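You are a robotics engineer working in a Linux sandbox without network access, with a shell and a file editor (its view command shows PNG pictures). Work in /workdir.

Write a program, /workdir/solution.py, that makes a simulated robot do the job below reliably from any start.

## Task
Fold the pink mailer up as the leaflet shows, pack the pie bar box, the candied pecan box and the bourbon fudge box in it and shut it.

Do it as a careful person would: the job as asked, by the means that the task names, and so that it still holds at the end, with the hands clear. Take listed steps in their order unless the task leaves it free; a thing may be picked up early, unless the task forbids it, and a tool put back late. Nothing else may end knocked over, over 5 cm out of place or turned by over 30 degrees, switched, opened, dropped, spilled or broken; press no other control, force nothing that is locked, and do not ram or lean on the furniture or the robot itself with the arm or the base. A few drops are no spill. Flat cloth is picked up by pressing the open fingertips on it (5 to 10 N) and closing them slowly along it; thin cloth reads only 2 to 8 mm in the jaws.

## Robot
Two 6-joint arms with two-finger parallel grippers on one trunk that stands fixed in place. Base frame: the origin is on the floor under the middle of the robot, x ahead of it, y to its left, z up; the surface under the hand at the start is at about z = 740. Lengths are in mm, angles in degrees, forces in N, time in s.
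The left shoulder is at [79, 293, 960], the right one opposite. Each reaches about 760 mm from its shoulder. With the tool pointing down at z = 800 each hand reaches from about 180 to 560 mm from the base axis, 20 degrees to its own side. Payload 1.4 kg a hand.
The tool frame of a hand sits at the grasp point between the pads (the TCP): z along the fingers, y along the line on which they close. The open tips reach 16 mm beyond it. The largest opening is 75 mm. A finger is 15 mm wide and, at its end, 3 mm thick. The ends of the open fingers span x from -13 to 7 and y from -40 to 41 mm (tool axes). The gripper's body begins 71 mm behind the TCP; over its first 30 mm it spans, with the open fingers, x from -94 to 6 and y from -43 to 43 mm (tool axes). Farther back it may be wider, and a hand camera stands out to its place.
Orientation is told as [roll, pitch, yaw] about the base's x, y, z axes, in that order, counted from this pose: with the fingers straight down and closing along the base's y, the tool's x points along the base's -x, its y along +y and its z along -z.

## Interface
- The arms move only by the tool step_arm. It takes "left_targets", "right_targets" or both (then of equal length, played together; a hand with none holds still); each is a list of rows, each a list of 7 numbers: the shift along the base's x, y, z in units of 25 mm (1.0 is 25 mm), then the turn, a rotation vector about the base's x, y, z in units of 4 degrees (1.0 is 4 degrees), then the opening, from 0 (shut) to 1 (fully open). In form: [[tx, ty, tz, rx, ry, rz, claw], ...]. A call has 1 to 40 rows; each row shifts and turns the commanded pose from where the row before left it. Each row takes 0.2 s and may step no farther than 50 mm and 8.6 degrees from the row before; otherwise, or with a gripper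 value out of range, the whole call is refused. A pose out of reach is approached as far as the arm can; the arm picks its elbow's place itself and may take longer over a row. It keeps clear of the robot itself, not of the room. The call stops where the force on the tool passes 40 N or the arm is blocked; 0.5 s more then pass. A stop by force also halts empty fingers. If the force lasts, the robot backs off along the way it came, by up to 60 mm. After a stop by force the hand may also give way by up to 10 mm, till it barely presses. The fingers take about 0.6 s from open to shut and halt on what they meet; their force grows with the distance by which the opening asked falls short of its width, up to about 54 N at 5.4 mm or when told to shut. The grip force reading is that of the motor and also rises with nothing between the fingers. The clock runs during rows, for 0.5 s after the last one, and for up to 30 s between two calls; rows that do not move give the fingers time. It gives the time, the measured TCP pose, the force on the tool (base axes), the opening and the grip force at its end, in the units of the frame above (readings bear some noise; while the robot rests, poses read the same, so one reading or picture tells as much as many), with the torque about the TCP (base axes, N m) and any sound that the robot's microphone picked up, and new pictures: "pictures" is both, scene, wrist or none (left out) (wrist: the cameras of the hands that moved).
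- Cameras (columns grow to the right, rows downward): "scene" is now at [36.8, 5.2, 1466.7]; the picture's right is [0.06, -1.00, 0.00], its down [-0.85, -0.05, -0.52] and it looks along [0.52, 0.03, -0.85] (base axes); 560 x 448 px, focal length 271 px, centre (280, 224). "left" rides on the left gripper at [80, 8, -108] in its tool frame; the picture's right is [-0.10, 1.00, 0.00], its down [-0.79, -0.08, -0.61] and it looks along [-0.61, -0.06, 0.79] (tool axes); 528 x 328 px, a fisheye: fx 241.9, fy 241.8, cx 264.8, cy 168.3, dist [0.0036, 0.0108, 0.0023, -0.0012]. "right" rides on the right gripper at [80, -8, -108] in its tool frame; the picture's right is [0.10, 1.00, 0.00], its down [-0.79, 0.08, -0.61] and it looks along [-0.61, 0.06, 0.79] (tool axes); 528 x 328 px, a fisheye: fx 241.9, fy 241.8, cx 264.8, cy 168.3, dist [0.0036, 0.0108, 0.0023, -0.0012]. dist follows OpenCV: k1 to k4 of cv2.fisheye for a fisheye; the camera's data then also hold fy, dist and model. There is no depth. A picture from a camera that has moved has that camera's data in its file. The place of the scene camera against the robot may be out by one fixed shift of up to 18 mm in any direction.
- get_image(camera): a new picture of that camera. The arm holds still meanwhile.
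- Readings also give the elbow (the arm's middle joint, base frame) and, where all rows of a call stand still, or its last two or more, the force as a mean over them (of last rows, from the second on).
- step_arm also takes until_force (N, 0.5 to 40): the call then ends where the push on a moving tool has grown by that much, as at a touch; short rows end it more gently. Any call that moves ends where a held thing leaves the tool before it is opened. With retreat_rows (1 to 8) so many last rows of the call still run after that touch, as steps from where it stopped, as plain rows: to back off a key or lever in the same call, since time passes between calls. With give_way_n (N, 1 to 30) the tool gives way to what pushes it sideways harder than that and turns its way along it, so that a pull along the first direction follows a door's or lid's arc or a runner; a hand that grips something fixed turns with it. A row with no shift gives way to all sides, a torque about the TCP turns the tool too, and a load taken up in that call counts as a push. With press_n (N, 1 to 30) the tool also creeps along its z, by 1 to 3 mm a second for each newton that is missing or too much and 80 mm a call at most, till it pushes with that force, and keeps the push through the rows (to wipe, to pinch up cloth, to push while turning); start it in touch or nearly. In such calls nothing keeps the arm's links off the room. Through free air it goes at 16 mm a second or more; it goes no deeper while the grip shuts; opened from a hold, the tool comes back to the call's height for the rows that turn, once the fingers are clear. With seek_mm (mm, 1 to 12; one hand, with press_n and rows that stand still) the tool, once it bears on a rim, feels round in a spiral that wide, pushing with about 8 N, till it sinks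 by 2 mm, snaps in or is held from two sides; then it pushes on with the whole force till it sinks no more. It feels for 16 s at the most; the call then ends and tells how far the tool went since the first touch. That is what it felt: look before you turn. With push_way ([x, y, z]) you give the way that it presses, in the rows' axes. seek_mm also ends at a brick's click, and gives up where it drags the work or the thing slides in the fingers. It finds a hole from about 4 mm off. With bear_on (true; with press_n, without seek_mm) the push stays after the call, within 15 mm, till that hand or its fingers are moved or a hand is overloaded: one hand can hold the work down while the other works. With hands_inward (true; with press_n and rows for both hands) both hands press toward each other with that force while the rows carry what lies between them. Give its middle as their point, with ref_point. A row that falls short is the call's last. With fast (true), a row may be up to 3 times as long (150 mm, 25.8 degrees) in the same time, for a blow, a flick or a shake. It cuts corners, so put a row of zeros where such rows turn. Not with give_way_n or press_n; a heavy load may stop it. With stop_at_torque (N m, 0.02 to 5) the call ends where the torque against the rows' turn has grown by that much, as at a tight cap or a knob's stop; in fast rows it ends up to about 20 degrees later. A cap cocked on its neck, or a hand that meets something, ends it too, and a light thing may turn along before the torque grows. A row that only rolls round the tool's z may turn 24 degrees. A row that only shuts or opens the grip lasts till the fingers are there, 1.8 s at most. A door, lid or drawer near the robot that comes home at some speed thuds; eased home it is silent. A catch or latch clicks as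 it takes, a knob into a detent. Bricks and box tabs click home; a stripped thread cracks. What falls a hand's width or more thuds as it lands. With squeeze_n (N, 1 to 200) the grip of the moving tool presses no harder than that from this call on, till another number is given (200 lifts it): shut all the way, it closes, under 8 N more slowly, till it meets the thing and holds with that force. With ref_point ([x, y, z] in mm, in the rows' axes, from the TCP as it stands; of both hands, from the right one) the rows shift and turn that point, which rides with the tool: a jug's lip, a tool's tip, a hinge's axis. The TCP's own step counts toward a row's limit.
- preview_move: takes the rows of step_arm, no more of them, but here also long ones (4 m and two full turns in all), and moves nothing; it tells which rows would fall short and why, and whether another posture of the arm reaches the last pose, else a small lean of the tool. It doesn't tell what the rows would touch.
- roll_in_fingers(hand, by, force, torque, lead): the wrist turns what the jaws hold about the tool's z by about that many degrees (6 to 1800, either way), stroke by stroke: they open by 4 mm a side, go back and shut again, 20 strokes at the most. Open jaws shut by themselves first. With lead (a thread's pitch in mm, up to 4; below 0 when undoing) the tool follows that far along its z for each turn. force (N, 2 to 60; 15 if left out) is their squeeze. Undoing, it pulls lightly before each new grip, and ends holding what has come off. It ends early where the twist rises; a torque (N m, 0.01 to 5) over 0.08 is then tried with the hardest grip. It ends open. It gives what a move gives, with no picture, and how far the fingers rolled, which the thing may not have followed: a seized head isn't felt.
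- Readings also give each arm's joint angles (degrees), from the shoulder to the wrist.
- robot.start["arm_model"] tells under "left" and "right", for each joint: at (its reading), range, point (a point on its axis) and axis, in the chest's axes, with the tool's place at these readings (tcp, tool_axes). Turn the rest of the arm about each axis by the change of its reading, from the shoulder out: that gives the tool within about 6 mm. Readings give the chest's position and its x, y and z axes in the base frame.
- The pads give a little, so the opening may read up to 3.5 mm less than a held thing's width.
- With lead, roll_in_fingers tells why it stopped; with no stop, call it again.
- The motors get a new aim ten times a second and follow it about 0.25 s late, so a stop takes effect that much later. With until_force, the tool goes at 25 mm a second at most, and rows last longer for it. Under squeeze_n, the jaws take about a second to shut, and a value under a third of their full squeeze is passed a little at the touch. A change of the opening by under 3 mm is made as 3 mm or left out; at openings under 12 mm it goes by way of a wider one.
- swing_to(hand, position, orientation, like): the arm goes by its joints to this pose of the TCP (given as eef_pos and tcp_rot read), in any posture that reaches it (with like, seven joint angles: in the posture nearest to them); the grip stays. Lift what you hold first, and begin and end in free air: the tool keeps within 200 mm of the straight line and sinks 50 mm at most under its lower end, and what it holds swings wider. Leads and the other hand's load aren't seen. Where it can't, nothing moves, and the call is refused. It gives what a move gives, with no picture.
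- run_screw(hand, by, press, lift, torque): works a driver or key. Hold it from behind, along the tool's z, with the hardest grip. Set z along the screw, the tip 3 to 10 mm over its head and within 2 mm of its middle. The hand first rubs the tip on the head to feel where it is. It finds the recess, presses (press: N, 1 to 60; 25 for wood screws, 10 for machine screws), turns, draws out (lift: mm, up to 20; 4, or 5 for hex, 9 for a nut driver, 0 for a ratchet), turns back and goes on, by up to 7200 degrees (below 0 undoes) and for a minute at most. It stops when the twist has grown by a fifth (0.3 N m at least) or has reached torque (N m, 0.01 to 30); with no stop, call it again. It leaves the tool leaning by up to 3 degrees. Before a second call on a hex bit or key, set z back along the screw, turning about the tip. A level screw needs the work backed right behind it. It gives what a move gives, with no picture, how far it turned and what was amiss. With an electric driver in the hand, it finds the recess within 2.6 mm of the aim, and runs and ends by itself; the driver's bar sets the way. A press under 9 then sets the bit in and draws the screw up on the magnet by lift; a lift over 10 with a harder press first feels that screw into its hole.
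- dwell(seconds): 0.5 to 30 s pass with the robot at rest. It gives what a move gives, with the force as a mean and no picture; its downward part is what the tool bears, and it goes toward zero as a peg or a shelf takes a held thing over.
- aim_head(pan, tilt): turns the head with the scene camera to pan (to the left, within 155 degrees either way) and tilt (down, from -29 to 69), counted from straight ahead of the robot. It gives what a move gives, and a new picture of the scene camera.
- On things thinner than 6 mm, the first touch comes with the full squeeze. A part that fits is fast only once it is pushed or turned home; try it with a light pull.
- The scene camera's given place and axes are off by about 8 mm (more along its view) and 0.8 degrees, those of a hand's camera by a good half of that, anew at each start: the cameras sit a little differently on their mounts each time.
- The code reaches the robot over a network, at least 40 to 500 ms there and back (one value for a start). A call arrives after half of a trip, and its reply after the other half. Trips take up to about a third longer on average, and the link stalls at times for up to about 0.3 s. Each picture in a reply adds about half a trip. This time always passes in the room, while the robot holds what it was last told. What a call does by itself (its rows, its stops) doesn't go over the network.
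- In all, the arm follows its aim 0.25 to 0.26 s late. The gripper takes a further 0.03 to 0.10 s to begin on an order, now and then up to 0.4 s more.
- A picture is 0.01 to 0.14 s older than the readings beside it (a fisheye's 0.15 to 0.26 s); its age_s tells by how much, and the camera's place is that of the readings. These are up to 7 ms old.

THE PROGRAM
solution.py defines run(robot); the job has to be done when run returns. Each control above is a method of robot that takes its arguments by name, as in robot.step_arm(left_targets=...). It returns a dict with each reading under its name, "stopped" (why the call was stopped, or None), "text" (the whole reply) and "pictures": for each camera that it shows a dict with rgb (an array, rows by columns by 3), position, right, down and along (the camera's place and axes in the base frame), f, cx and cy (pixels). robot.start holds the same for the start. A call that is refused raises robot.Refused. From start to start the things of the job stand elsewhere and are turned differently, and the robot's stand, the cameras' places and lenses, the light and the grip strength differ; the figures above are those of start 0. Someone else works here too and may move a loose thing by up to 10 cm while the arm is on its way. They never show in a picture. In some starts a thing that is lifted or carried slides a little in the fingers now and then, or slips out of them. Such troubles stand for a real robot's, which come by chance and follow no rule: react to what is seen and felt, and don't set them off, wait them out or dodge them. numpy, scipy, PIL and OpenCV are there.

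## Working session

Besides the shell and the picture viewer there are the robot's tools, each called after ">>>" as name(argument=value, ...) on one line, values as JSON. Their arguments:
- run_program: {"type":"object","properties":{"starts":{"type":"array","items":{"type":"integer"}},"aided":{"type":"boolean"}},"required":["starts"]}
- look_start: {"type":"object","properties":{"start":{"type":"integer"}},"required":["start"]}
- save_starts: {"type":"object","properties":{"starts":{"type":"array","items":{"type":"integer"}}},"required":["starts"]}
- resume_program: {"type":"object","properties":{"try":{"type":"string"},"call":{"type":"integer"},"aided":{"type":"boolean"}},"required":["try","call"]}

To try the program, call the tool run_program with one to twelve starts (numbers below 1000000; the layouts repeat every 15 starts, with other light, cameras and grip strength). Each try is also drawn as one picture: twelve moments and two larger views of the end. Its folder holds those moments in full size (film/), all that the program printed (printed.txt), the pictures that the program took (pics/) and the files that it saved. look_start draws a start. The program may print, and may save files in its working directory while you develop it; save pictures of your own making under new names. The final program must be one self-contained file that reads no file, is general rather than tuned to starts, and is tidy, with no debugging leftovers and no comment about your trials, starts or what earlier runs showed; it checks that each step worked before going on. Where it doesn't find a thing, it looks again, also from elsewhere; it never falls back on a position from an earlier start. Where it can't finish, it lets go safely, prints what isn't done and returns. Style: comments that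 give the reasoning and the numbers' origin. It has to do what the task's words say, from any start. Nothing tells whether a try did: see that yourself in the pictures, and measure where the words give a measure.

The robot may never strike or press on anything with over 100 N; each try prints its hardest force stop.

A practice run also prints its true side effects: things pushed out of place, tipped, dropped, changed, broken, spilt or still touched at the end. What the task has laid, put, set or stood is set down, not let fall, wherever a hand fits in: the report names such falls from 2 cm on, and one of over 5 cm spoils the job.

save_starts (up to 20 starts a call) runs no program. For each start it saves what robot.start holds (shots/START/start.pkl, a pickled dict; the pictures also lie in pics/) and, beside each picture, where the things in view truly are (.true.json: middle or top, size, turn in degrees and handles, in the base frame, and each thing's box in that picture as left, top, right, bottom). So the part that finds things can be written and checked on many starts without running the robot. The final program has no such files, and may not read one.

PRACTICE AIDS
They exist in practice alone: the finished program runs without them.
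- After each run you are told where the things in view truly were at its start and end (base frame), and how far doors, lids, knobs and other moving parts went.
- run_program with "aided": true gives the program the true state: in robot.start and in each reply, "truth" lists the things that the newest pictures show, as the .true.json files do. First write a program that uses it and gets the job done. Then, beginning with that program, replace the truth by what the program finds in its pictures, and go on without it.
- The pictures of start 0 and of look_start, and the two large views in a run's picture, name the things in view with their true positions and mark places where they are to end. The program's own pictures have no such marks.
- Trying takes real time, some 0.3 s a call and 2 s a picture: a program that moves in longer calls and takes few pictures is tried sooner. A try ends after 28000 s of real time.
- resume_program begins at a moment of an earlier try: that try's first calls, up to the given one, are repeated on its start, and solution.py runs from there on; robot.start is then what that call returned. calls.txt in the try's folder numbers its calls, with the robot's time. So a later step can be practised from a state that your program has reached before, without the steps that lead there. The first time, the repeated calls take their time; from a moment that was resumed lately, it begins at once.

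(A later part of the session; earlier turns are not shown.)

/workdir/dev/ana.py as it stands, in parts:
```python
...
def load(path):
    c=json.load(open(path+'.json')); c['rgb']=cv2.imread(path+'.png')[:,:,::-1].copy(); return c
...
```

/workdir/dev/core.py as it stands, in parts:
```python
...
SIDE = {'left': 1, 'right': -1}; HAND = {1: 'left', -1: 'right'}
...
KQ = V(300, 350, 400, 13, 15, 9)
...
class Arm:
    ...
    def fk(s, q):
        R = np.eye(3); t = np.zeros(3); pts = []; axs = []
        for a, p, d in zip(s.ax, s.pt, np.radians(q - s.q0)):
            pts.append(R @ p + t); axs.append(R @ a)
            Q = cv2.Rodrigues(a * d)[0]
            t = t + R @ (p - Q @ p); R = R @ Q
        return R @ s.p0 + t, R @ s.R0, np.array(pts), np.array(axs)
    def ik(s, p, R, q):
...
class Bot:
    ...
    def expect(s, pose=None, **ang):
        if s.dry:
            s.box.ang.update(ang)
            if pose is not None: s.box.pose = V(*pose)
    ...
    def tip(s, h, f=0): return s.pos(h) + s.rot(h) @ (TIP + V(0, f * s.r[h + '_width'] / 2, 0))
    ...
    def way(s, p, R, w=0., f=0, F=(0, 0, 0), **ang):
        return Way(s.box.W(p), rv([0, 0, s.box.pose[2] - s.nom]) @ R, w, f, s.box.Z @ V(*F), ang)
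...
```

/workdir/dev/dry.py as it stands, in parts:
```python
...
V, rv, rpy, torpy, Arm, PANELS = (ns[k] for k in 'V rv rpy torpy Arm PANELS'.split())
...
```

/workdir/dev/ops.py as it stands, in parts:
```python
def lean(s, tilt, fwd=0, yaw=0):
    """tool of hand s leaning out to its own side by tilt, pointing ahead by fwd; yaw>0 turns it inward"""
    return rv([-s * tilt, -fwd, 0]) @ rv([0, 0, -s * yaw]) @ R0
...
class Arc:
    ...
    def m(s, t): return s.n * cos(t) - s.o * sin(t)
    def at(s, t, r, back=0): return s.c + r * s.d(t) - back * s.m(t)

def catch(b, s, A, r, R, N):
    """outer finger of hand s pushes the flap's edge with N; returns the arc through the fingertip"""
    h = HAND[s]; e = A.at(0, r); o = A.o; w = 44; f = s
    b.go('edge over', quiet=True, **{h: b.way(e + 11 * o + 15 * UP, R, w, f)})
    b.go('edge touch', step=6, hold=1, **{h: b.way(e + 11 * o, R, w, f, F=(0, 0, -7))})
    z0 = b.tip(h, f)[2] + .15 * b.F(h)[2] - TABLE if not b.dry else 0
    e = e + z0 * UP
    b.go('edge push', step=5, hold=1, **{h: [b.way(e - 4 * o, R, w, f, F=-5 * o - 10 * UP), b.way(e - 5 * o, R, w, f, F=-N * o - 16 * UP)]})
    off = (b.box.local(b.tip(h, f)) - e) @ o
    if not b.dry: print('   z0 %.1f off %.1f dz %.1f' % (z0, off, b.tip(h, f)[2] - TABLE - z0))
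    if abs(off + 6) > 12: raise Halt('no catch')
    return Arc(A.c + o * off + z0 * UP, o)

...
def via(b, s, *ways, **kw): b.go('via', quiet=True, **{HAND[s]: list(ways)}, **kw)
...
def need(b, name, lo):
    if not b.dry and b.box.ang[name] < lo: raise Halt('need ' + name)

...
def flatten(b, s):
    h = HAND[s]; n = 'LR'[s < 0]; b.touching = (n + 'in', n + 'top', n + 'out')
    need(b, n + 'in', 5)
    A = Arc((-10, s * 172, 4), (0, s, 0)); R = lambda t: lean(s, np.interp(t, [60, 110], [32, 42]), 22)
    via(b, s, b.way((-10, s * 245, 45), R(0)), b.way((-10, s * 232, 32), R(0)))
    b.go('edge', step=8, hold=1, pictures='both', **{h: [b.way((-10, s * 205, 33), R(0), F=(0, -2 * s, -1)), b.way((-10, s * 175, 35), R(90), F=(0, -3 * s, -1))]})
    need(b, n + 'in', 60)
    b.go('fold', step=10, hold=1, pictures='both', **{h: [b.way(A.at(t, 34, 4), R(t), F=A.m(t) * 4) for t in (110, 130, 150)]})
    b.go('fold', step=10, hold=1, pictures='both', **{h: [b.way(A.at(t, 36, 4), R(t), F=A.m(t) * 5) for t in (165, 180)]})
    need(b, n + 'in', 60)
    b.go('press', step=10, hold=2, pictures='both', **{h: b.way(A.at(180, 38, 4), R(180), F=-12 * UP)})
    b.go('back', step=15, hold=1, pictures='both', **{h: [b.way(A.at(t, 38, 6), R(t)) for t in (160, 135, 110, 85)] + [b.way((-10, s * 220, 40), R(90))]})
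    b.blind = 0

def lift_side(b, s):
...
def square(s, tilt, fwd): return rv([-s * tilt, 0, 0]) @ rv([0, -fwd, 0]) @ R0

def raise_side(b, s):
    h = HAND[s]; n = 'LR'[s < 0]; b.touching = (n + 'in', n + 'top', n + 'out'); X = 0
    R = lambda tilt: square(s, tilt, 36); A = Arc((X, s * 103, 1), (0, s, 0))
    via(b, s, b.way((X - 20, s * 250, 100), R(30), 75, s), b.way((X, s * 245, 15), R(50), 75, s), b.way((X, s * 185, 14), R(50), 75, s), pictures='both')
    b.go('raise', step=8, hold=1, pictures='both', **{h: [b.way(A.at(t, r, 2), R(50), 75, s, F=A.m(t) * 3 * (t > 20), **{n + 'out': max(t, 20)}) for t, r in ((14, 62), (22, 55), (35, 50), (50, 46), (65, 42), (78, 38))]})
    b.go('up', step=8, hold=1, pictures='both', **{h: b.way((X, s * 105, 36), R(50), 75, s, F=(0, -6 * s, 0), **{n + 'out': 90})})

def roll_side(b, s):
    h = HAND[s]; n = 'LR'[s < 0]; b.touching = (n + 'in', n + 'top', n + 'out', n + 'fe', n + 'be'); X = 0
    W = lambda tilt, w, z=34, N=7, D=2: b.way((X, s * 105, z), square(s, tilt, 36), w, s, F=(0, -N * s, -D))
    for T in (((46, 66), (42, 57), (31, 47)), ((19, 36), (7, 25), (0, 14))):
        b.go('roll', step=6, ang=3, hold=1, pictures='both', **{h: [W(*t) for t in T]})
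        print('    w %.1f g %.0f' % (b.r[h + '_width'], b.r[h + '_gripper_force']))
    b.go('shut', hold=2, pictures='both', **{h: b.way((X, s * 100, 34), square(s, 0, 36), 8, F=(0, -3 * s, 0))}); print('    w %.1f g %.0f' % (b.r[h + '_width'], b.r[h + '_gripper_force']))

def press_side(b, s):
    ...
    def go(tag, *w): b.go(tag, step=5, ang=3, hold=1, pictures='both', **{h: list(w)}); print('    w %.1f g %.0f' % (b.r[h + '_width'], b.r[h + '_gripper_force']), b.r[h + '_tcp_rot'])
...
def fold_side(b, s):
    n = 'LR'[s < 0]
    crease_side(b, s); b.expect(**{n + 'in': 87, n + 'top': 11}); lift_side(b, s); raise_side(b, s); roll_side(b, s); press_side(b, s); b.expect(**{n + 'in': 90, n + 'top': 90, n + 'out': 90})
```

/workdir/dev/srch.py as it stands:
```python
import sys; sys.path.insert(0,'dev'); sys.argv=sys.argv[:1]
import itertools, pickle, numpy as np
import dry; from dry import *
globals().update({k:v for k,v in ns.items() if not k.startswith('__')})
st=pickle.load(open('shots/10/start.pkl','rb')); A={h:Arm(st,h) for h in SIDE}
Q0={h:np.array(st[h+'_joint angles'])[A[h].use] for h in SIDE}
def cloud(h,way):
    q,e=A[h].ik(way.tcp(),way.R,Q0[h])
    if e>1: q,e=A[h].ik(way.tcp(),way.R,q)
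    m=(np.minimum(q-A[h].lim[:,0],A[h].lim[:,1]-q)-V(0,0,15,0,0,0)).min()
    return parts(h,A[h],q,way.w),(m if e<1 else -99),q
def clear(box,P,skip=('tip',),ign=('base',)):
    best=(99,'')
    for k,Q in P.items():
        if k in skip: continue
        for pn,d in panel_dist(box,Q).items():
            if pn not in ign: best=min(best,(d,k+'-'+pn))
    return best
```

>>> resume_program(try="046_start10", call=125, aided=true)

```text
start 10: the program ran to its end; ended at 328 s after 10 calls; force stops 0; side effects: pie box is still touched; pie box left inner is still touched; picture: runs/049_start10/film.png
truly, at the start (base frame, mm): pink mailer middle [403.0, 2.0, 741.0], turned -95.0 degrees; pie bar box middle [452.0, 451.0, 750.0], turned -39.0 degrees; pink mailer inside top [407.0, 2.0, 743.0], turned -95.0 degrees; candied pecan box middle [526.0, 282.0, 750.0], turned -170.0 degrees; bourbon fudge box middle [488.0, -385.0, 750.0], turned -78.0 degrees; pink mailer left front ear middle [320.0, 139.0, 741.0], turned to -0.0 degrees (shut 90.0, open 0.0); pink mailer left inner wall middle [421.0, 206.0, 741.0], turned to 0.0 degrees (shut 90.0, open 0.0); pink mailer left wall top middle [418.0, 171.0, 741.0], turned to 0.0 degrees (shut 90.0, open 0.0); pink mailer left outer wall middle [415.0, 137.0, 741.0], turned to 0.0 degrees (shut 90.0, open 0.0); pink mailer right front ear middle [297.0, -117.0, 741.0], turned to -0.0 degrees (shut 90.0, open 0.0); pink mailer front wall middle [308.0, 11.0, 741.0], turned to 0.0 degrees (shut 90.0, open 0.0); pink mailer left back ear middle [508.0, 122.0, 741.0], turned to 0.0 degrees (shut 90.0, open 0.0); pink mailer right outer wall middle [390.0, -132.0, 741.0], turned to 0.0 degrees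 (shut 90.0, open 0.0); pink mailer right wall top middle [387.0, -167.0, 741.0], turned to 0.0 degrees (shut 90.0, open 0.0); pink mailer right inner wall middle [384.0, -201.0, 741.0], turned to 0.0 degrees (shut 90.0, open 0.0); pink mailer back wall middle [498.0, -7.0, 741.0], turned to -0.0 degrees (shut 90.0, open 0.0)
truly, at the end (base frame, mm): pink mailer middle [447.0, 6.0, 741.0], turned -79.0 degrees; pie bar box middle [452.0, 451.0, 750.0], turned -39.0 degrees; pink mailer inside top [451.0, 7.0, 743.0], turned -79.0 degrees; candied pecan box middle [510.0, 316.0, 750.0], turned 177.0 degrees; bourbon fudge box middle [488.0, -385.0, 750.0], turned -78.0 degrees; pink mailer left inner wall middle [407.0, 207.0, 742.0], turned to 0.1 degrees (shut 90.0, open 0.0); pink mailer front wall middle [384.0, -6.0, 773.0], turned to 89.1 degrees (shut 90.0, open 0.0); pink mailer left wall top middle [414.0, 173.0, 742.0], turned to 0.1 degrees (shut 90.0, open 0.0); pink mailer right inner wall middle [466.0, -88.0, 774.0], turned to 89.7 degrees (shut 90.0, open 0.0); pink mailer right outer wall middle [467.0, -95.0, 773.0], turned to 89.5 degrees (shut 90.0, open 0.0); pink mailer back wall middle [511.0, 19.0, 773.0], turned to 87.5 degrees (shut 90.0, open 0.0); pink mailer right wall top middle [467.0, -92.0, 805.0], turned to 89.6 degrees (shut 90.0, open 0.0); pink mailer right back ear middle [503.0, -85.0, 773.0], turned to 89.5 degrees (shut 90.0, open 0.0); pink mailer left outer wall middle [421.0, 139.0, 742.0], turned to 0.0 degrees (shut 90.0, open 0.0); pink mailer left front ear middle [392.0, 100.0, 772.0], turned to 83.7 degrees (shut 90.0, open 0.0); pink mailer left back ear middle [463.0, 117.0, 773.0], turned to 78.8 degrees (shut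 90.0, open 0.0)
truly, parts that move: pink mailer left front ear turns from 90 (shut) to 0 (open) degrees: -0 at the start, -0 to 83.8 on the way, 83.7 at the end; pink mailer left inner wall turns from 90 (shut) to 0 (open) degrees: 0 at the start, 0 to 0.1 on the way, 0.1 at the end; pink mailer left wall top turns from 90 (shut) to 0 (open) degrees: 0 at the start, 0 to 0.1 on the way, 0.1 at the end; pink mailer left outer wall turns from 90 (shut) to 0 (open) degrees: 0 at the start, 0 to 0.2 on the way, 0 at the end; pink mailer right front ear turns from 90 (shut) to 0 (open) degrees: -0 at the start, -0 to 90.1 on the way, 89.6 at the end; pink mailer front wall turns from 90 (shut) to 0 (open) degrees: 0 at the start, 0 to 89.1 on the way, 89.1 at the end; pink mailer left back ear turns from 90 (shut) to 0 (open) degrees: 0 at the start, 0 to 78.9 on the way, 78.8 at the end; pink mailer right outer wall turns from 90 (shut) to 0 (open) degrees: 0 at the start, 0 to 90.5 on the way, 89.5 at the end
126 lid back l[124,46,102]F[-8,1,3] M453,9,10 Lbe=79 Rbe=90 Rfe=90 Rin=90 Rout=90 Rtop=91 bw=85 fw=89 lid=-53 tuck=44
127 lid back l[-30,223,109]F[-4,1,0] M453,9,10 Lfe=84 Rbe=90 Rfe=90 Rin=90 Rout=90 Rtop=91 bw=86 fw=89
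128 off r[13,-96,107]F[1,-0,-2] M447,6,11 Rbe=90 Rfe=90 Rin=90 Rout=90 Rtop=90 bw=87 fw=89 lid=-26
132 hold r[-9,-15,3]F[0,-4,25] M447,6,11 Lbe=79 Lfe=84 Rbe=90 Rfe=90 Rin=90 Rout=90 Rtop=90 bw=87 fw=89
134 edge touch l[-30,230,2]F[-1,1,19] M447,6,11 Lfe=84 Rbe=90 Rfe=90 Rin=90 Rout=90 Rtop=90 bw=88 fw=89
135 edge push l[-29,223,2]F[-4,15,20] M447,6,11 Lfe=84 Rbe=90 Rfe=90 Rin=90 Rout=90 Rtop=90 bw=88 fw=89
   z0 2.4 off 12.5 dz -2.5
HALT no catch
```

```bash
cd /workdir; cat > tmp/sag.py <<'E'
exec(open('dev/srch.py').read())
import glob
for run in ('041','049'):
    L=pickle.load(open(glob.glob(f'runs/{run}_*')[0]+'/log.pkl','rb')); prev=None
    for r in L:
        if 'left_eef_pos' not in r: continue
        for h in SIDE:
            c=r['cmd'][h]
            if prev is not None and np.allclose(prev['cmd'][h][0],c[0]): continue
            F=V(*r[h+'_ft_force'])
            if run=='041' and (r['n']<60 or np.linalg.norm(F)>4 and 'hold' not in r['tag'] and 'edge' not in r['tag']): continue
            qm=np.array(r[h+'_joint angles'])[A[h].use]; qc,e=A[h].ik(c[0],c[1],qm)
            q2,e=A[h].ik(V(*r[h+'_eef_pos']),rpy(*r[h+'_tcp_rot']),qm)
            print(run,r['n'],h[0],r['tag'][:10].ljust(10),'dp',V(*r[h+'_eef_pos'])-c[0],'dq',q2-qc,'F',F.round())
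        prev=r
E
python3 tmp/sag.py | cut -c1-130
```

```text
041 60 r via        dp [-0.7 -0.1  0.7] dq [ 0.1 -0.5  0.3 -0.2  0.2  0.1] F [-1.  0. -2.]
041 61 l            dp [-2.3  0.1  2.1] dq [ 0.1 -1.2  0.7  0.2  0.5  0.1] F [-1. -1.  2.]
041 61 r            dp [-2.4  1.9  1. ] dq [ 0.3 -0.1 -0.2  0.6 -0.2  0.2] F [-2. -2.  1.]
041 62 r hold over  dp [-1.5  1.5  2.2] dq [ 0.2 -0.3 -0.2  0.7 -0.3  0. ] F [-2. -2.  1.]
041 63 r hold touch dp [ 2.6  5.3 10.5] dq [ 0.  -1.3 -0.  -0.1 -0.9  0.4] F [-7. -8. 24.]
041 64 r hold       dp [26.2 25.3 24.5] dq [-0.1 -1.8 -0.2 -6.9 -1.8  1.4] F [-3. -4. 26.]
041 65 l via        dp [-1.2 -0.1  3.6] dq [-0.1 -1.   0.6  0.1 -0.2  0. ] F [-0.  2.  2.]
041 66 l Lfe        dp [-3.1  1.   1.8] dq [-0.1 -0.8  0.8  0.3  0.1 -0.2] F [-2.  1.  1.]
041 67 l Lfe        dp [-0.3  0.8  0.4] dq [-0.  -0.3  0.5 -0.7  0.2 -0.3] F [ 2.  1. -3.]
041 68 l back       dp [-1.6  0.8 -1.3] dq [-0.1 -0.1  0.6 -0.6  0.4  0.4] F [-1. -1. -1.]
041 69 l via        dp [-3.   1.4  3.4] dq [-0.2 -1.   1.1  0.  -0.2 -0.4] F [-4. -0.  1.]
041 70 l Lbe        dp [-2.4  1.5 -0.6] dq [-0.1 -0.3  0.6 -0.1  0.2 -0.2] F [ 3.  2. -2.]
041 71 l Lbe        dp [-4.2  1.3  1. ] dq [-0.2 -0.7  0.7  0.6 -0.5 -0.5] F [-2.  1.  2.]
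041 72 l back       dp [-0.9  1.3 -2.7] dq [-0.2  0.2  0.6 -1.   0.2  0.1] F [ 1. -1. -3.]
041 73 l            dp [-1.1  0.6  0.9] dq [-0.2 -0.1  0.1  0.3 -0.4 -0.1] F [ 4.  1. -0.]
041 74 r via        dp [-0.3  1.9 -0.1] dq [ 0.3  0.1 -0.1 -0.   0.4  0.7] F [-1.  0. -2.]
041 75 l            dp [-2.4  3.3  0.7] dq [-0.2 -0.7  0.7  0.2 -0.2 -0.5] F [-2.  2.  2.]
041 75 r            dp [0.7 1.6 1.5] dq [ 0.3 -0.5  0.4 -0.9  0.3  1.2] F [0. 1. 1.]
041 76 l hold over  dp [-2.1  1.3  2.5] dq [ 0.  -0.7  0.4  0.4 -0.1 -0.4] F [-2.  2.  1.]
041 77 l hold touch dp [ 2.6 -3.5  9.2] dq [-0.1 -1.2  0.1 -0.1 -0.9  0. ] F [-5.  6. 15.]
041 78 l hold       dp [ 27.2 -25.   24.5] dq [-0.  -1.8 -0.  -7.5 -1.7  1.1] F [-2.  5. 24.]
041 79 r via        dp [-0.2  1.7  1.9] dq [ 0.2 -0.2  0.5 -1.  -0.3  0.9] F [ 1. -0.  3.]
041 80 r Rfe        dp [-1.9  1.   1.7] dq [ 0.2 -0.6  0.6 -0.2  0.3  0.5] F [-1. -2.  2.]
041 82 r back       dp [-0.4  2.2  0.1] dq [ 0.3 -0.2  0.5 -0.8  0.4  1.4] F [ 0. -0. -2.]
041 84 r via        dp [0.2 2.5 1. ] dq [ 0.5 -0.5  0.8 -1.5  0.6  1.8] F [ 0.  1. -1.]
041 85 r via        dp [-1.5  2.4  3.2] dq [ 0.2 -0.6  0.6 -0.2 -0.2  0.5] F [-3.  0.  0.]
041 86 r Rbe        dp [-0.4  1.5 -1.3] dq [ 0.2  0.2  0.2 -0.6  0.1  0.6] F [ 3. -2. -2.]
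041 88 r back       dp [ 1.8  1.7 -0.2] dq [ 0.3  0.1 -0.  -0.6  0.4  1.2] F [-1.  0. -2.]
041 89 r upright    dp [12.8 -0.3  1.5] dq [-0.   0.1  0.  -3.9  1.5  0.8] F [ 1. -1. -1.]
041 90 r via        dp [2.3 1.5 2.8] dq [ 0.2 -0.4  0.3 -0.8  0.5  1.3] F [-3.  0.  2.]
041 91 r            dp [1.2 2.8 1.8] dq [ 0.1 -0.1  0.  -0.5 -0.5  1. ] F [-0. -0. -1.]
041 92 r edge over  dp [-0.7  2.9  2.6] dq [ 0.2 -0.6  0.4 -0.2 -0.3  0.5] F [-0. -1.  3.]
041 93 r edge touch dp [-0.1  4.2  4.4] dq [ 0.4 -0.8  0.2  0.1 -0.3  0.7] F [ 3. -1.  8.]
041 94 r edge push  dp [  2.  -28.9  -0.7] dq [-0.5 -0.8 -0.1  1.9  8.3 -2.9] F [ -0. -11.  10.]
041 99 r off        dp [0.7 2.9 1.6] dq [ 0.4 -0.5  0.3 -0.5  0.3  1. ] F [ 0. -0.  2.]
041 100 r via        dp [0.2 1.2 3.3] dq [ 0.2 -0.9  0.6 -0.5  0.3  0.8] F [-1. -0.  2.]
041 101 r edge       dp [ 1.  -2.5 -1.2] dq [ 0.1 -0.4  0.2 -0.2  1.7  0.4] F [-1. -4.  2.]
041 105 r back       dp [0.3 2.2 1.4] dq [ 0.3 -0.4  0.3 -0.5  0.2  1.1] F [ 2.  0. -0.]
041 106 r via        dp [-0.7  4.   1.6] dq [ 0.4 -0.4  0.3 -0.3 -0.4  0.3] F [-0. -0.  2.]
041 107 r pinch      dp [0.2 3.5 0.6] dq [ 0.3 -0.1  0.  -0.3 -0.2  0.8] F [ 2.  2. -0.]
041 110 r via        dp [0.  3.8 2.9] dq [ 0.5 -0.3  0.  -0.3 -0.2  0.7] F [-1. -0.  2.]
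041 111 r raise      dp [0. 0. 0.] dq [0. 0. 0. 0. 0. 0.] F [-0. -1.  3.]
049 126 l lid back   dp [-18.5   1.2  -9.3] dq [ 0.1 -0.6  0.9  3.9 -1.9  0.3] F [-8.  1.  3.]
049 126 r lid back   dp [37.9 20.4 31.3] dq [ 0.2 -1.3 -1.4 -7.5  1.6  1.2] F [-1. -1. 28.]
049 127 l lid back   dp [-5.1  3.4 -3.9] dq [-0.   0.2  0.6  0.4  0.8 -0.1] F [-4.  1.  0.]
049 128 r off        dp [-1.9  1.1 -2.8] dq [ 0.2  0.2  0.3 -0.2 -0.2 -0. ] F [ 1. -0. -2.]
049 129 r via        dp [-1.7  1.2 -0.4] dq [ 0.1  0.2 -0.3  0.4 -0.5 -0.1] F [-4. -3.  1.]
049 130 r hold over  dp [-1.5  2.2 -0.2] dq [ 0.2  0.2 -0.2  0.1 -0.5  0. ] F [ 0. -1.  1.]
049 131 r hold touch dp [-1.3  4.2  7.9] dq [ 0.1 -0.7 -0.7  1.4 -1.1  0.2] F [-4. -5. 15.]
049 132 r hold       dp [16.3 20.6 19.3] dq [-0.1 -1.2 -1.1 -3.2 -3.3  1.1] F [ 0. -4. 25.]
049 133 l edge over  dp [-4.6  4.1 -2.6] dq [-0.6  0.5 -0.1  1.  -0.2 -1.2] F [-1. -0.  2.]
049 134 l edge touch dp [-5.   3.6  1.7] dq [-0.4 -0.3 -0.2  2.   0.1 -0.7] F [-1.  1. 19.]
049 135 l edge push  dp [-19.6  42.2  -7.3] dq [-1.1 -0.  -0.6  7.6  9.7 -5.6] F [-4. 15. 20.]
```

```bash
cd /workdir; cat > tmp/sag2.py <<'E'
exec(open('dev/srch.py').read())
import glob
X=[];Y=[]
for run in ('040','041','044','049'):
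    L=pickle.load(open(glob.glob(f'runs/{run}_*')[0]+'/log.pkl','rb'))
    for r in L:
        if 'left_eef_pos' not in r: continue
        if r['stopped']: break
        for h in SIDE:
            c=r['cmd'][h]; F=V(*r[h+'_ft_force']); T=V(*r[h+'_ft_torque'])
            qm=np.array(r[h+'_joint angles'])[A[h].use]; qc,e=A[h].ik(c[0],c[1],qm)
            q2,e=A[h].ik(V(*r[h+'_eef_pos']),rpy(*r[h+'_tcp_rot']),qm)
            p,R,pts,axs=A[h].fk(q2); tau=np.cross(axs,(p-pts)/1000)@F+axs@T
            if run=='049':
                if h=='left' and r['n']>132: print(r['n'],(q2-qc),np.degrees(tau/KQ))
            else: X.append(tau); Y.append(np.radians(q2-qc))
X=np.array(X);Y=np.array(Y); print(len(X))
for j in range(6):
    a=np.polyfit(X[:,j],Y[:,j],1); res=Y[:,j]-np.polyval(a,X[:,j])
    print(j,'K %.1f'%(1/a[0]),'off %.2f'%np.degrees(a[1]),'res deg %.2f'%np.degrees(res.std()),'range',X[:,j].min().round(1),X[:,j].max().round(1))
E
python3 tmp/sag2.py
```

```text
133 [-0.6  0.5 -0.1  1.  -0.2 -1.2] [ 0.  -0.1 -0.   0.6 -0.6  0.1]
134 [-0.4 -0.3 -0.2  2.   0.1 -0.7] [-0.  -0.8 -0.4  1.6 -0.2 -0.4]
135 [-1.1 -0.  -0.6  7.6  9.7 -5.6] [-0.8 -0.7 -0.   8.8  9.1 -5.7]
270
0 K 553.1 off 0.04 res deg 0.18 range -4.6 0.7
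1 K 369.1 off -0.31 res deg 0.25 range -11.8 1.4
2 K 590.4 off 0.31 res deg 0.30 range -6.1 3.7
3 K 15.8 off -0.73 res deg 1.32 range -2.3 1.7
4 K 14.5 off -0.01 res deg 0.80 range -1.8 2.2
5 K 12.0 off 0.34 res deg 0.43 range -0.7 0.6
```

```bash
cd /workdir
python3 - <<'E'
s=open('dev/ops.py').read()
s=s.replace("z0 = b.tip(h, f)[2] + .15 * b.F(h)[2] - TABLE if not b.dry else 0","z0 = (b.F(h)[2] - 7) / 2.2 if not b.dry else 0")
s=s.replace("F=-5 * o - 10 * UP), b.way(e - 5 * o, R, w, f, F=-N * o - 16 * UP)","F=-5 * o - 8 * UP), b.way(e - 5 * o, R, w, f, F=-N * o - 11 * UP)")
open('dev/ops.py','w').write(s)
E
cat > dev/e24.py <<'E'
def job(b):
    b.last['right'] = b.way((-9, -15, CARD), lean(-1, 20, 20), F=(0, 0, -14))
    fold_side(b, 1)
E
./mk e24 10 049 132 | grep -v '^    w'
```

```text
  ! 153 up l tip-Lfe 0@1 /3
time 71
```

>>> resume_program(try="049_start10", call=132, aided=true)

```text
start 10: the program ran to its end; ended at 342 s after 10 calls; force stops 0; side effects: pie box is still touched; pie box left inner is still touched; picture: runs/050_start10/film.png
truly, at the start (base frame, mm): pink mailer middle [403.0, 2.0, 741.0], turned -95.0 degrees; pie bar box middle [452.0, 451.0, 750.0], turned -39.0 degrees; pink mailer inside top [407.0, 2.0, 743.0], turned -95.0 degrees; candied pecan box middle [526.0, 282.0, 750.0], turned -170.0 degrees; bourbon fudge box middle [488.0, -385.0, 750.0], turned -78.0 degrees; pink mailer left front ear middle [320.0, 139.0, 741.0], turned to -0.0 degrees (shut 90.0, open 0.0); pink mailer left inner wall middle [421.0, 206.0, 741.0], turned to 0.0 degrees (shut 90.0, open 0.0); pink mailer left wall top middle [418.0, 171.0, 741.0], turned to 0.0 degrees (shut 90.0, open 0.0); pink mailer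 left outer wall middle [415.0, 137.0, 741.0], turned to 0.0 degrees (shut 90.0, open 0.0); pink mailer right front ear middle [297.0, -117.0, 741.0], turned to -0.0 degrees (shut 90.0, open 0.0); pink mailer front wall middle [308.0, 11.0, 741.0], turned to 0.0 degrees (shut 90.0, open 0.0); pink mailer left back ear middle [508.0, 122.0, 741.0], turned to 0.0 degrees (shut 90.0, open 0.0); pink mailer right outer wall middle [390.0, -132.0, 741.0], turned to 0.0 degrees (shut 90.0, open 0.0); pink mailer right wall top middle [387.0, -167.0, 741.0], turned to 0.0 degrees (shut 90.0, open 0.0); pink mailer right inner wall middle [384.0, -201.0, 741.0], turned to 0.0 degrees (shut 90.0, open 0.0); pink mailer back wall middle [498.0, -7.0, 741.0], turned to -0.0 degrees (shut 90.0, open 0.0)
truly, at the end (base frame, mm): pink mailer middle [447.0, 6.0, 741.0], turned -79.0 degrees; pie bar box middle [452.0, 451.0, 750.0], turned -39.0 degrees; pink mailer inside top [451.0, 7.0, 743.0], turned -79.0 degrees; candied pecan box middle [510.0, 316.0, 750.0], turned 177.0 degrees; bourbon fudge box middle [488.0, -385.0, 750.0], turned -78.0 degrees; pink mailer left inner wall middle [411.0, 186.0, 780.0], turned to 54.2 degrees (shut 90.0, open 0.0); pink mailer left wall top middle [414.0, 172.0, 751.0], turned to 6.7 degrees (shut 90.0, open 0.0); pink mailer front wall middle [384.0, -6.0, 773.0], turned to 89.1 degrees (shut 90.0, open 0.0); pink mailer left outer wall middle [421.0, 138.0, 746.0], turned to 7.5 degrees (shut 90.0, open 0.0); pink mailer right inner wall middle [466.0, -88.0, 774.0], turned to 89.8 degrees (shut 90.0, open 0.0); pink mailer right outer wall middle [468.0, -95.0, 773.0], turned to 89.5 degrees (shut 90.0, open 0.0); pink mailer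 back wall middle [511.0, 19.0, 773.0], turned to 87.6 degrees (shut 90.0, open 0.0); pink mailer right wall top middle [467.0, -92.0, 805.0], turned to 89.6 degrees (shut 90.0, open 0.0); pink mailer right back ear middle [503.0, -85.0, 773.0], turned to 89.5 degrees (shut 90.0, open 0.0); pink mailer left front ear middle [392.0, 100.0, 772.0], turned to 83.7 degrees (shut 90.0, open 0.0); pink mailer left back ear middle [463.0, 117.0, 773.0], turned to 78.8 degrees (shut 90.0, open 0.0)
truly, parts that move: pink mailer left front ear turns from 90 (shut) to 0 (open) degrees: -0 at the start, -0 to 83.7 on the way, 83.7 at the end; pink mailer left inner wall turns from 90 (shut) to 0 (open) degrees: 0 at the start, 0 to 67.7 on the way, 54.2 at the end; pink mailer left wall top turns from 90 (shut) to 0 (open) degrees: 0 at the start, -0.2 to 14.9 on the way, 6.7 at the end; pink mailer left outer wall turns from 90 (shut) to 0 (open) degrees: 0 at the start, -0.1 to 7.5 on the way, 7.5 at the end; pink mailer right front ear turns from 90 (shut) to 0 (open) degrees: -0 at the start, -0 to 89.9 on the way, 89.6 at the end; pink mailer front wall turns from 90 (shut) to 0 (open) degrees: 0 at the start, 0 to 89.1 on the way, 89.1 at the end; pink mailer left back ear turns from 90 (shut) to 0 (open) degrees: 0 at the start, 0 to 78.9 on the way, 78.8 at the end; pink mailer right outer wall turns from 90 (shut) to 0 (open) degrees: 0 at the start, 0 to 90.4 on the way, 89.5 at the end
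134 edge touch l[-29,229,2]F[-2,1,19] M447,6,11 Lbe=79 Lfe=84 Rfe=90 Rin=90 Rout=90 Rtop=90 bw=88 fw=89 lid=-26
135 edge push l[-28,211,4]F[-2,10,7] M447,6,11 Lbe=79 Lfe=84 Rfe=90 Rin=90 Rout=90 Rtop=90 bw=88 fw=89 lid=-26
   z0 5.5 off -0.2 dz -4.3
136 prise l[-27,210,20]F[-3,10,-1] M447,6,11 Lbe=79 Lfe=84 Lin=4 Lout=3 Ltop=4 Rfe=90 Rin=90 Rout=90 Rtop=90 bw=88 fw=89 lid=-26
137 prise l[-27,199,45]F[-3,8,-0] M447,6,11 Lbe=79 Lfe=84 Lin=22 Ltop=15 Rfe=90 Rin=90 Rout=90 Rtop=90 bw=88 fw=89
138 prise l[-28,182,58]F[-2,8,8] M447,6,11 Lbe=79 Lfe=84 Lin=47 Ltop=10 Rfe=90 Rin=90 Rout=90 Rtop=90 bw=88 fw=89
139 prise l[-32,160,58]F[-3,3,1] M447,6,11 Lbe=79 Lfe=84 Lin=68 Ltop=11 Rfe=90 Rin=90 Rout=90 Rtop=90 bw=88 fw=89
140 off l[-29,256,76]F[-0,-0,1] M447,6,11 Lbe=79 Lfe=84 Lin=32 Rbe=90 Rfe=90 Rin=90 Rout=90 Rtop=90 bw=88 fw=89
142 edge l[-13,181,31]F[-1,2,-0] M447,6,11 Lfe=84 Lin=54 Lout=8 Ltop=7 Rbe=90 Rfe=90 Rin=90 Rout=90 Rtop=90 bw=88 fw=89
HALT need Lin
```

```bash
cd /workdir; sed -i "s/need(b, n + 'in', 60)/need(b, n + 'in', 45)/" dev/ops.py
cat > dev/e24.py <<'E'
def job(b):
    b.last['right'] = b.way((-9, -15, CARD), lean(-1, 20, 20), F=(0, 0, -14)); s = 1; n = 'L'
    flatten(b, 1); b.expect(**{n + 'in': 87, n + 'top': 11}); lift_side(b, s); raise_side(b, s); roll_side(b, s); press_side(b, s)
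E
./mk e24 10 050 140 | grep -v '^    w'
```

```text
  ! 143 fold l body-Lin 8@5 /7
  ! 144 fold l body-Lin 0@1 /3
  ! 153 up l tip-Lfe 0@1 /3
time 53
```

>>> resume_program(try="050_start10", call=140, aided=true)

```text
start 10: the program ran to its end; ended at 397 s after 25 calls; force stops 0; side effects: pie box is still touched; picture: runs/051_start10/film.png
truly, at the start (base frame, mm): pink mailer middle [403.0, 2.0, 741.0], turned -95.0 degrees; pie bar box middle [452.0, 451.0, 750.0], turned -39.0 degrees; pink mailer inside top [407.0, 2.0, 743.0], turned -95.0 degrees; candied pecan box middle [526.0, 282.0, 750.0], turned -170.0 degrees; bourbon fudge box middle [488.0, -385.0, 750.0], turned -78.0 degrees; pink mailer left front ear middle [320.0, 139.0, 741.0], turned to -0.0 degrees (shut 90.0, open 0.0); pink mailer left inner wall middle [421.0, 206.0, 741.0], turned to 0.0 degrees (shut 90.0, open 0.0); pink mailer left wall top middle [418.0, 171.0, 741.0], turned to 0.0 degrees (shut 90.0, open 0.0); pink mailer left outer wall middle [415.0, 137.0, 741.0], turned to 0.0 degrees (shut 90.0, open 0.0); pink mailer right front ear middle [297.0, -117.0, 741.0], turned to -0.0 degrees (shut 90.0, open 0.0); pink mailer front wall middle [308.0, 11.0, 741.0], turned to 0.0 degrees (shut 90.0, open 0.0); pink mailer left back ear middle [508.0, 122.0, 741.0], turned to 0.0 degrees (shut 90.0, open 0.0); pink mailer right outer wall middle [390.0, -132.0, 741.0], turned to 0.0 degrees (shut 90.0, open 0.0); pink mailer right wall top middle [387.0, -167.0, 741.0], turned to 0.0 degrees (shut 90.0, open 0.0); pink mailer right inner wall middle [384.0, -201.0, 741.0], turned to 0.0 degrees (shut 90.0, open 0.0); pink mailer back wall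 middle [498.0, -7.0, 741.0], turned to -0.0 degrees (shut 90.0, open 0.0)
truly, at the end (base frame, mm): pink mailer middle [441.0, 9.0, 741.0], turned -75.0 degrees; pie bar box middle [452.0, 451.0, 750.0], turned -39.0 degrees; pink mailer inside top [445.0, 10.0, 743.0], turned -75.0 degrees; candied pecan box middle [510.0, 316.0, 750.0], turned 177.0 degrees; pink mailer front wall middle [378.0, -8.0, 773.0], turned to 87.6 degrees (shut 90.0, open 0.0); pink mailer right inner wall middle [466.0, -85.0, 774.0], turned to 90.6 degrees (shut 90.0, open 0.0); pink mailer right outer wall middle [467.0, -91.0, 773.0], turned to 89.5 degrees (shut 90.0, open 0.0); pink mailer right front ear middle [431.0, -98.0, 773.0], turned to 89.5 degrees (shut 90.0, open 0.0); pink mailer back wall middle [504.0, 26.0, 773.0], turned to 86.6 degrees (shut 90.0, open 0.0); pink mailer right wall top middle [467.0, -88.0, 805.0], turned to 88.8 degrees (shut 90.0, open 0.0); pink mailer left front ear middle [378.0, 100.0, 773.0], turned to 81.7 degrees (shut 90.0, open 0.0); pink mailer left back ear middle [451.0, 131.0, 773.0], turned to 57.5 degrees (shut 90.0, open 0.0); pink mailer left lid wing middle [506.0, 146.0, 860.0], turned to 0.1 degrees (shut 90.0, open 0.0); pink mailer left inner wall middle [404.0, 145.0, 744.0], turned to 154.4 degrees (shut 90.0, open 0.0); pink mailer left outer wall middle [406.0, 139.0, 741.0], turned to 0.0 degrees (shut 90.0, open 0.0); pink mailer left wall top middle [397.0, 172.0, 743.0], turned to 25.6 degrees (shut 90.0, open 0.0)
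truly, parts that move: pink mailer left front ear turns from 90 (shut) to 0 (open) degrees: -0 at the start, -0 to 106.2 on the way, 81.7 at the end; pink mailer left inner wall turns from 90 (shut) to 0 (open) degrees: 0 at the start, 0 to 154.7 on the way, 154.4 at the end; pink mailer left wall top turns from 90 (shut) to 0 (open) degrees: 0 at the start, -0.2 to 25.8 on the way, 25.6 at the end; pink mailer left outer wall turns from 90 (shut) to 0 (open) degrees: 0 at the start, -0.1 to 7.5 on the way, 0 at the end; pink mailer right front ear turns from 90 (shut) to 0 (open) degrees: -0 at the start, -0 to 89.5 on the way, 89.5 at the end; pink mailer front wall turns from 90 (shut) to 0 (open) degrees: 0 at the start, 0 to 91.2 on the way, 87.6 at the end; pink mailer left back ear turns from 90 (shut) to 0 (open) degrees: 0 at the start, 0 to 79.4 on the way, 57.5 at the end; pink mailer right outer wall turns from 90 (shut) to 0 (open) degrees: 0 at the start, 0 to 89.6 on the way, 89.5 at the end
top=90 bw=88 fw=89 lid=-26
145 press l[-15,140,5]F[-2,8,21] M447,6,11 Lbe=79 Lfe=84 Lin=154 Ltop=26 Rin=90 Rout=90 Rtop=90 bw=88 fw=89 lid=-26
146 back l[-13,225,35]F[0,1,-0] M447,6,11 Lbe=79 Lfe=84 Lin=154 Ltop=25 Rbe=90 Rin=90 Rout=90 Rtop=90 bw=88 fw=89
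148 pinch l[-14,177,38]F[1,-1,-0] M447,6,11 Lbe=79 Lfe=84 Lin=154 Ltop=25 Rbe=90 Rin=90 Rout=90 Rtop=90 bw=88 fw=89
149 lift l[-8,137,87]F[-2,3,1] M447,6,11 Lbe=79 Lfe=84 Lin=154 Ltop=25 Rin=90 Rout=90 Rtop=90 bw=88 fw=89 lid=-26
150 let go l[-10,156,110]F[2,-1,-2] M447,6,11 Lbe=79 Lfe=84 Lin=154 Ltop=25 Rin=90 Rout=90 Rtop=90 bw=88 fw=89 lid=-26
152 raise l[-4,86,71]F[-1,2,1] M447,7,11 Lbe=79 Lfe=84 Lin=154 Ltop=25 Rin=90 Rout=90 Rtop=90 bw=88 fw=89
153 up l[-5,75,74]F[-1,1,-0] M447,7,11 Lbe=79 Lfe=92 Lin=154 Ltop=25 Rin=90 Rout=90 Rtop=90 bw=88 fw=89
154 roll l[-7,71,53]F[-1,1,-2] M447,7,11 Lbe=79 Lfe=99 Lin=154 Ltop=25 Rin=90 Rout=90 Rtop=90 bw=88 fw=89
    w 46.9 g 0
155 roll l[1,73,38]F[-2,3,0] M447,7,11 Lbe=79 Lfe=106 Lin=154 Ltop=25 Rin=90 Rout=90 Rtop=90 bw=88 fw=89 lid=-26
    w 14.3 g 0
156 shut l[-1,90,34]F[2,-2,-1] M447,7,11 Lbe=79 Lfe=94 Lin=154 Ltop=25 Rin=90 Rout=90 Rtop=90 bw=88 fw=89 lid=-26
    w 8.8 g 0
157 down l[28,92,26]F[-2,1,5] M447,7,11 Lbe=69 Lfe=85 Lin=155 Ltop=25 Rin=90 Rout=90 Rtop=89 bw=87 fw=91 lid=-26
    w 12.9 g 0 [-3.3, -49.9, 14.1]
158 load l[29,94,24]F[0,0,13] M447,7,11 Lbe=68 Lfe=84 Lin=155 Ltop=25 Rin=90 Rout=90 Rtop=89 bw=87 fw=91 lid=-26
    w 12.9 g 0 [-2.8, -50.0, 13.6]
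159 slide l[33,98,22]F[-0,-2,9] M447,7,11 Lbe=61 Lfe=82 Lin=155 Ltop=25 Rin=90 Rout=90 Rtop=89 bw=87 fw=91 lid=-26
    w 12.9 g 0 [-2.0, -49.9, 13.6]
160 slide l[25,99,19]F[10,1,9] M445,8,13 Lbe=60 Lfe=80 Lin=155 Ltop=25 Rin=90 Rout=90 Rtop=89 bw=87 fw=91 lid=-26
    w 12.6 g 0 [-0.7, -49.5, 12.6]
161 slide l[33,100,18]F[-2,0,10] M444,8,13 Lbe=58 Lfe=82 Lin=155 Ltop=25 Rin=90 Rout=90 Rtop=89 bw=87 fw=91 lid=-26
    w 12.9 g 0 [-0.3, -49.4, 14.2]
162 slide l[16,105,9]F[8,1,11] M441,8,15 Lbe=57 Lfe=80 Lin=155 Ltop=25 Rin=90 Rout=90 Rtop=89 bw=87 fw=90 lid=-26
    w 12.9 g 0 [1.3, -46.9, 12.6]
163 slide l[23,106,11]F[-3,-2,13] M441,9,15 Lbe=57 Lfe=80 Lin=154 Ltop=26 Rin=90 Rout=90 Rtop=89 bw=86 fw=91 lid=-26
    w 12.9 g 0 [1.8, -47.3, 14.2]
164 slide l[11,107,10]F[9,4,14] M441,9,15 Lbe=57 Lfe=79 Lin=154 Ltop=26 Rin=91 Rout=90 Rtop=89 bw=86 fw=88 lid=-26
    w 12.9 g 0 [0.9, -47.2, 15.2]
165 off l[8,94,106]F[-1,1,-1] M441,9,15 Lbe=58 Lfe=82 Lin=154 Ltop=26 Rin=91 Rout=90 Rtop=89 bw=87 fw=88 lid=-26
```

```bash
cd /workdir
python3 - <<'E'
s=open('dev/ops.py').read()
i=s.index("    b.go('fold', step=10, hold=1, pictures='both', **{h: [b.way(A.at(t, 36, 4)"); j=s.index("    b.go('back', step=15, hold=1, pictures='both', **{h: [b.way(A.at(t, 38, 6)")
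s=s[:i]+s[j:]
s=s.replace("for t in (110, 130, 150)]})","for t in (110, 130, 148, 162)]})").replace("for t in (160, 135, 110, 85)] + [b.way((-10","for t in (135, 110, 85)] + [b.way((-10")
open('dev/ops.py','w').write(s)
E
./mk e24 10 050 140 | grep -v '^    w'
```

```text
  ! 143 fold l body-Lin 4@6 /8
  ! 151 up l tip-Lfe 0@1 /3
time 50
```

>>> resume_program(try="050_start10", call=140, aided=true)

```text
start 10: the program ran to its end; ended at 375 s after 15 calls; force stops 1, the hardest at 40 N; side effects: pie box is still touched; pie box left side is still touched; pie box left roll is still touched; pie box left inner is still touched; picture: runs/052_start10/film.png
truly, at the start (base frame, mm): pink mailer middle [403.0, 2.0, 741.0], turned -95.0 degrees; pie bar box middle [452.0, 451.0, 750.0], turned -39.0 degrees; pink mailer inside top [407.0, 2.0, 743.0], turned -95.0 degrees; candied pecan box middle [526.0, 282.0, 750.0], turned -170.0 degrees; bourbon fudge box middle [488.0, -385.0, 750.0], turned -78.0 degrees; pink mailer left front ear middle [320.0, 139.0, 741.0], turned to -0.0 degrees (shut 90.0, open 0.0); pink mailer left inner wall middle [421.0, 206.0, 741.0], turned to 0.0 degrees (shut 90.0, open 0.0); pink mailer left wall top middle [418.0, 171.0, 741.0], turned to 0.0 degrees (shut 90.0, open 0.0); pink mailer left outer wall middle [415.0, 137.0, 741.0], turned to 0.0 degrees (shut 90.0, open 0.0); pink mailer right front ear middle [297.0, -117.0, 741.0], turned to -0.0 degrees (shut 90.0, open 0.0); pink mailer front wall middle [308.0, 11.0, 741.0], turned to 0.0 degrees (shut 90.0, open 0.0); pink mailer left back ear middle [508.0, 122.0, 741.0], turned to 0.0 degrees (shut 90.0, open 0.0); pink mailer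 right outer wall middle [390.0, -132.0, 741.0], turned to 0.0 degrees (shut 90.0, open 0.0); pink mailer right wall top middle [387.0, -167.0, 741.0], turned to 0.0 degrees (shut 90.0, open 0.0); pink mailer right inner wall middle [384.0, -201.0, 741.0], turned to 0.0 degrees (shut 90.0, open 0.0); pink mailer back wall middle [498.0, -7.0, 741.0], turned to -0.0 degrees (shut 90.0, open 0.0)
truly, at the end (base frame, mm): pink mailer middle [457.0, 2.0, 741.0], turned -79.0 degrees; pie bar box middle [452.0, 451.0, 750.0], turned -39.0 degrees; pink mailer inside top [461.0, 2.0, 743.0], turned -79.0 degrees; candied pecan box middle [510.0, 316.0, 750.0], turned 177.0 degrees; pink mailer left inner wall middle [440.0, 86.0, 805.0], turned to 113.7 degrees (shut 90.0, open 0.0); pink mailer left outer wall middle [436.0, 109.0, 773.0], turned to 79.4 degrees (shut 90.0, open 0.0); pink mailer left wall top middle [434.0, 115.0, 807.0], turned to -3.5 degrees (shut 90.0, open 0.0); pink mailer left front ear middle [387.0, 61.0, 772.0], turned to 168.0 degrees (shut 90.0, open 0.0); pink mailer front wall middle [395.0, -10.0, 773.0], turned to 91.2 degrees (shut 90.0, open 0.0); pink mailer left back ear middle [499.0, 83.0, 772.0], turned to 167.9 degrees (shut 90.0, open 0.0); pink mailer right inner wall middle [475.0, -93.0, 774.0], turned to 90.0 degrees (shut 90.0, open 0.0); pink mailer right outer wall middle [477.0, -100.0, 773.0], turned to 89.6 degrees (shut 90.0, open 0.0); pink mailer back wall middle [519.0, 14.0, 773.0], turned to 91.2 degrees (shut 90.0, open 0.0); pink mailer right wall top middle [476.0, -97.0, 805.0], turned to 89.4 degrees (shut 90.0, open 0.0); pink mailer left lid wing middle [522.0, 132.0, 862.0], turned to 0.1 degrees (shut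 90.0, open 0.0); pink mailer lid middle [544.0, 19.0, 861.0], turned to -26.0 degrees (shut 90.0, open 0.0)
truly, parts that move: pink mailer left front ear turns from 90 (shut) to 0 (open) degrees: -0 at the start, -0 to 168.1 on the way, 168 at the end; pink mailer left inner wall turns from 90 (shut) to 0 (open) degrees: 0 at the start, 0 to 154.8 on the way, 113.7 at the end; pink mailer left wall top turns from 90 (shut) to 0 (open) degrees: 0 at the start, -6.1 to 13.3 on the way, -3.5 at the end; pink mailer left outer wall turns from 90 (shut) to 0 (open) degrees: 0 at the start, -0.1 to 79.4 on the way, 79.4 at the end; pink mailer right front ear turns from 90 (shut) to 0 (open) degrees: -0 at the start, -0 to -0 on the way, -0 at the end; pink mailer front wall turns from 90 (shut) to 0 (open) degrees: 0 at the start, 0 to 91.2 on the way, 91.2 at the end; pink mailer left back ear turns from 90 (shut) to 0 (open) degrees: 0 at the start, 0 to 168 on the way, 167.9 at the end; pink mailer right outer wall turns from 90 (shut) to 0 (open) degrees: 0 at the start, 0 to 89.6 on the way, 89.6 at the end
142 edge l[-13,181,30]F[0,3,1] M447,6,11 Lbe=79 Lfe=84 Lin=54 Lout=7 Ltop=7 Rbe=90 Rin=90 Rout=90 Rtop=90 bw=88 fw=89
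143 fold l[-15,152,10]F[-4,7,8] M447,6,11 Lbe=79 Lfe=84 Lin=155 Ltop=13 Rin=90 Rout=90 Rtop=90 bw=88 fw=89 lid=-26
144 back l[-12,226,36]F[-2,-0,1] M447,6,11 Lbe=79 Lfe=84 Lin=80 Rbe=90 Rin=90 Rout=90 Rtop=90 bw=88 fw=89
146 pinch l[-10,172,39]F[0,-2,0] M447,6,11 Lbe=79 Lfe=84 Lin=88 Ltop=2 Rbe=90 Rin=90 Rout=90 Rtop=90 bw=88 fw=89
147 lift l[-12,140,85]F[-1,4,-0] M447,7,11 Lbe=84 Lfe=86 Lin=59 Lout=44 Rin=90 Rout=90 Rtop=90 bw=87 fw=89 lid=-26
148 let go l[-13,155,110]F[-2,-0,-2] M447,7,11 Lbe=79 Lfe=84 Lin=76 Lout=18 Rin=90 Rout=90 Rtop=90 bw=87 fw=89 lid=-26
150 raise l[-2,94,65]F[-2,5,2] M447,7,11 Lbe=86 Lfe=87 Lin=80 Lout=62 Rin=90 Rout=90 Rtop=90 bw=87 fw=89
151 up l[-2,89,61]F[-5,10,5] M447,7,11 Lbe=87 Lfe=88 Lin=86 Lout=63 Rin=90 Rout=90 Rtop=90 bw=87 fw=89
152 roll l[-1,89,43]F[-0,8,1] M446,6,12 Lbe=123 Lfe=124 Lin=124 Lout=58 Ltop=-6 Rin=90 Rout=90 Rtop=90 bw=88 fw=89
    w 55.3 g 52
153 roll l[-2,76,40]F[-12,16,9] M449,3,12,t1 Lbe=168 Lfe=168 Lin=115 Lout=77 Ltop=-4 Rin=90 Rout=90 Rtop=89 bw=91 fw=91 lid=-26
    w 57.4 g 54
154 shut l[-1,78,39]F[-13,14,9] M450,2,12,t1 Lbe=168 Lfe=168 Lin=115 Lout=78 Ltop=-4 Rin=90 Rout=90 Rtop=89 bw=91 fw=91 lid=-26
    w 57.4 g 54
155 down l[5,79,37]F[-2,2,-0] M457,2,11 Lbe=168 Lfe=168 Lin=114 Lout=79 Ltop=-4 Rin=90 Rout=90 Rtop=89 bw=91 fw=91 lid=-26 stopped in row 7 (left hand): the force on the tool passed its limit at 40 N (the readings are from after the stop); the commanded
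HALT down
```

```bash
cd /workdir
python3 - <<'E'
s=open('dev/ops.py').read()
i=s.index("def raise_side"); j=s.index("def roll_side")
s=s[:i]+'''def raise_side(b, s):
    h = HAND[s]; n = 'LR'[s < 0]; b.touching = (n + 'in', n + 'top', n + 'out'); X = 0; w = 54
    R = square(s, 57, 30); A = Arc((X, s * 103, 1), (0, s, 0))
    via(b, s, b.way((X - 10, s * 240, 100), square(s, 30, 30), w, s), b.way((X, s * 225, 17), R, w, s), pictures='both')
    b.go('raise', step=10, hold=1, pictures='both', **{h: b.way((X, s * 158, 17), R, w, s, F=(0, -2 * s, 0), **{n + 'out': 30, n + 'in': 105})})
    b.go('raise', step=8, hold=1, pictures='both', **{h: [b.way(A.at(t, 49, 2), R, w, s, F=A.m(t) * 3, **{n + 'out': max(t, 35), n + 'in': max(80, 140 - t)}) for t in (30, 45, 60)]})
    b.go('up', step=8, hold=1, pictures='both', **{h: [b.way(A.at(75, 48, 2), R, w, s, F=A.m(75) * 4), b.way((X, s * 105, 47), R, w, s, F=(0, -6 * s, 0), **{n + 'out': 90})]})
    need(b, n + 'out', 85)

'''+s[j:]
s=s.replace("(((46, 66), (42, 57), (31, 47)),","(((50, 60, 40), (42, 57), (31, 47)),")
open('dev/ops.py','w').write(s)
E
cat > dev/e24.py <<'E'
def job(b):
    b.last['right'] = b.way((-9, -15, CARD), lean(-1, 20, 20), F=(0, 0, -14)); s = 1; n = 'L'
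    raise_side(b, s); roll_side(b, s); press_side(b, s)
E
./mk e24 10 052 148 | grep -v '^    w'
```

```text
  ! 152 up l tip-Lfe 1@3 /5
time 33
```

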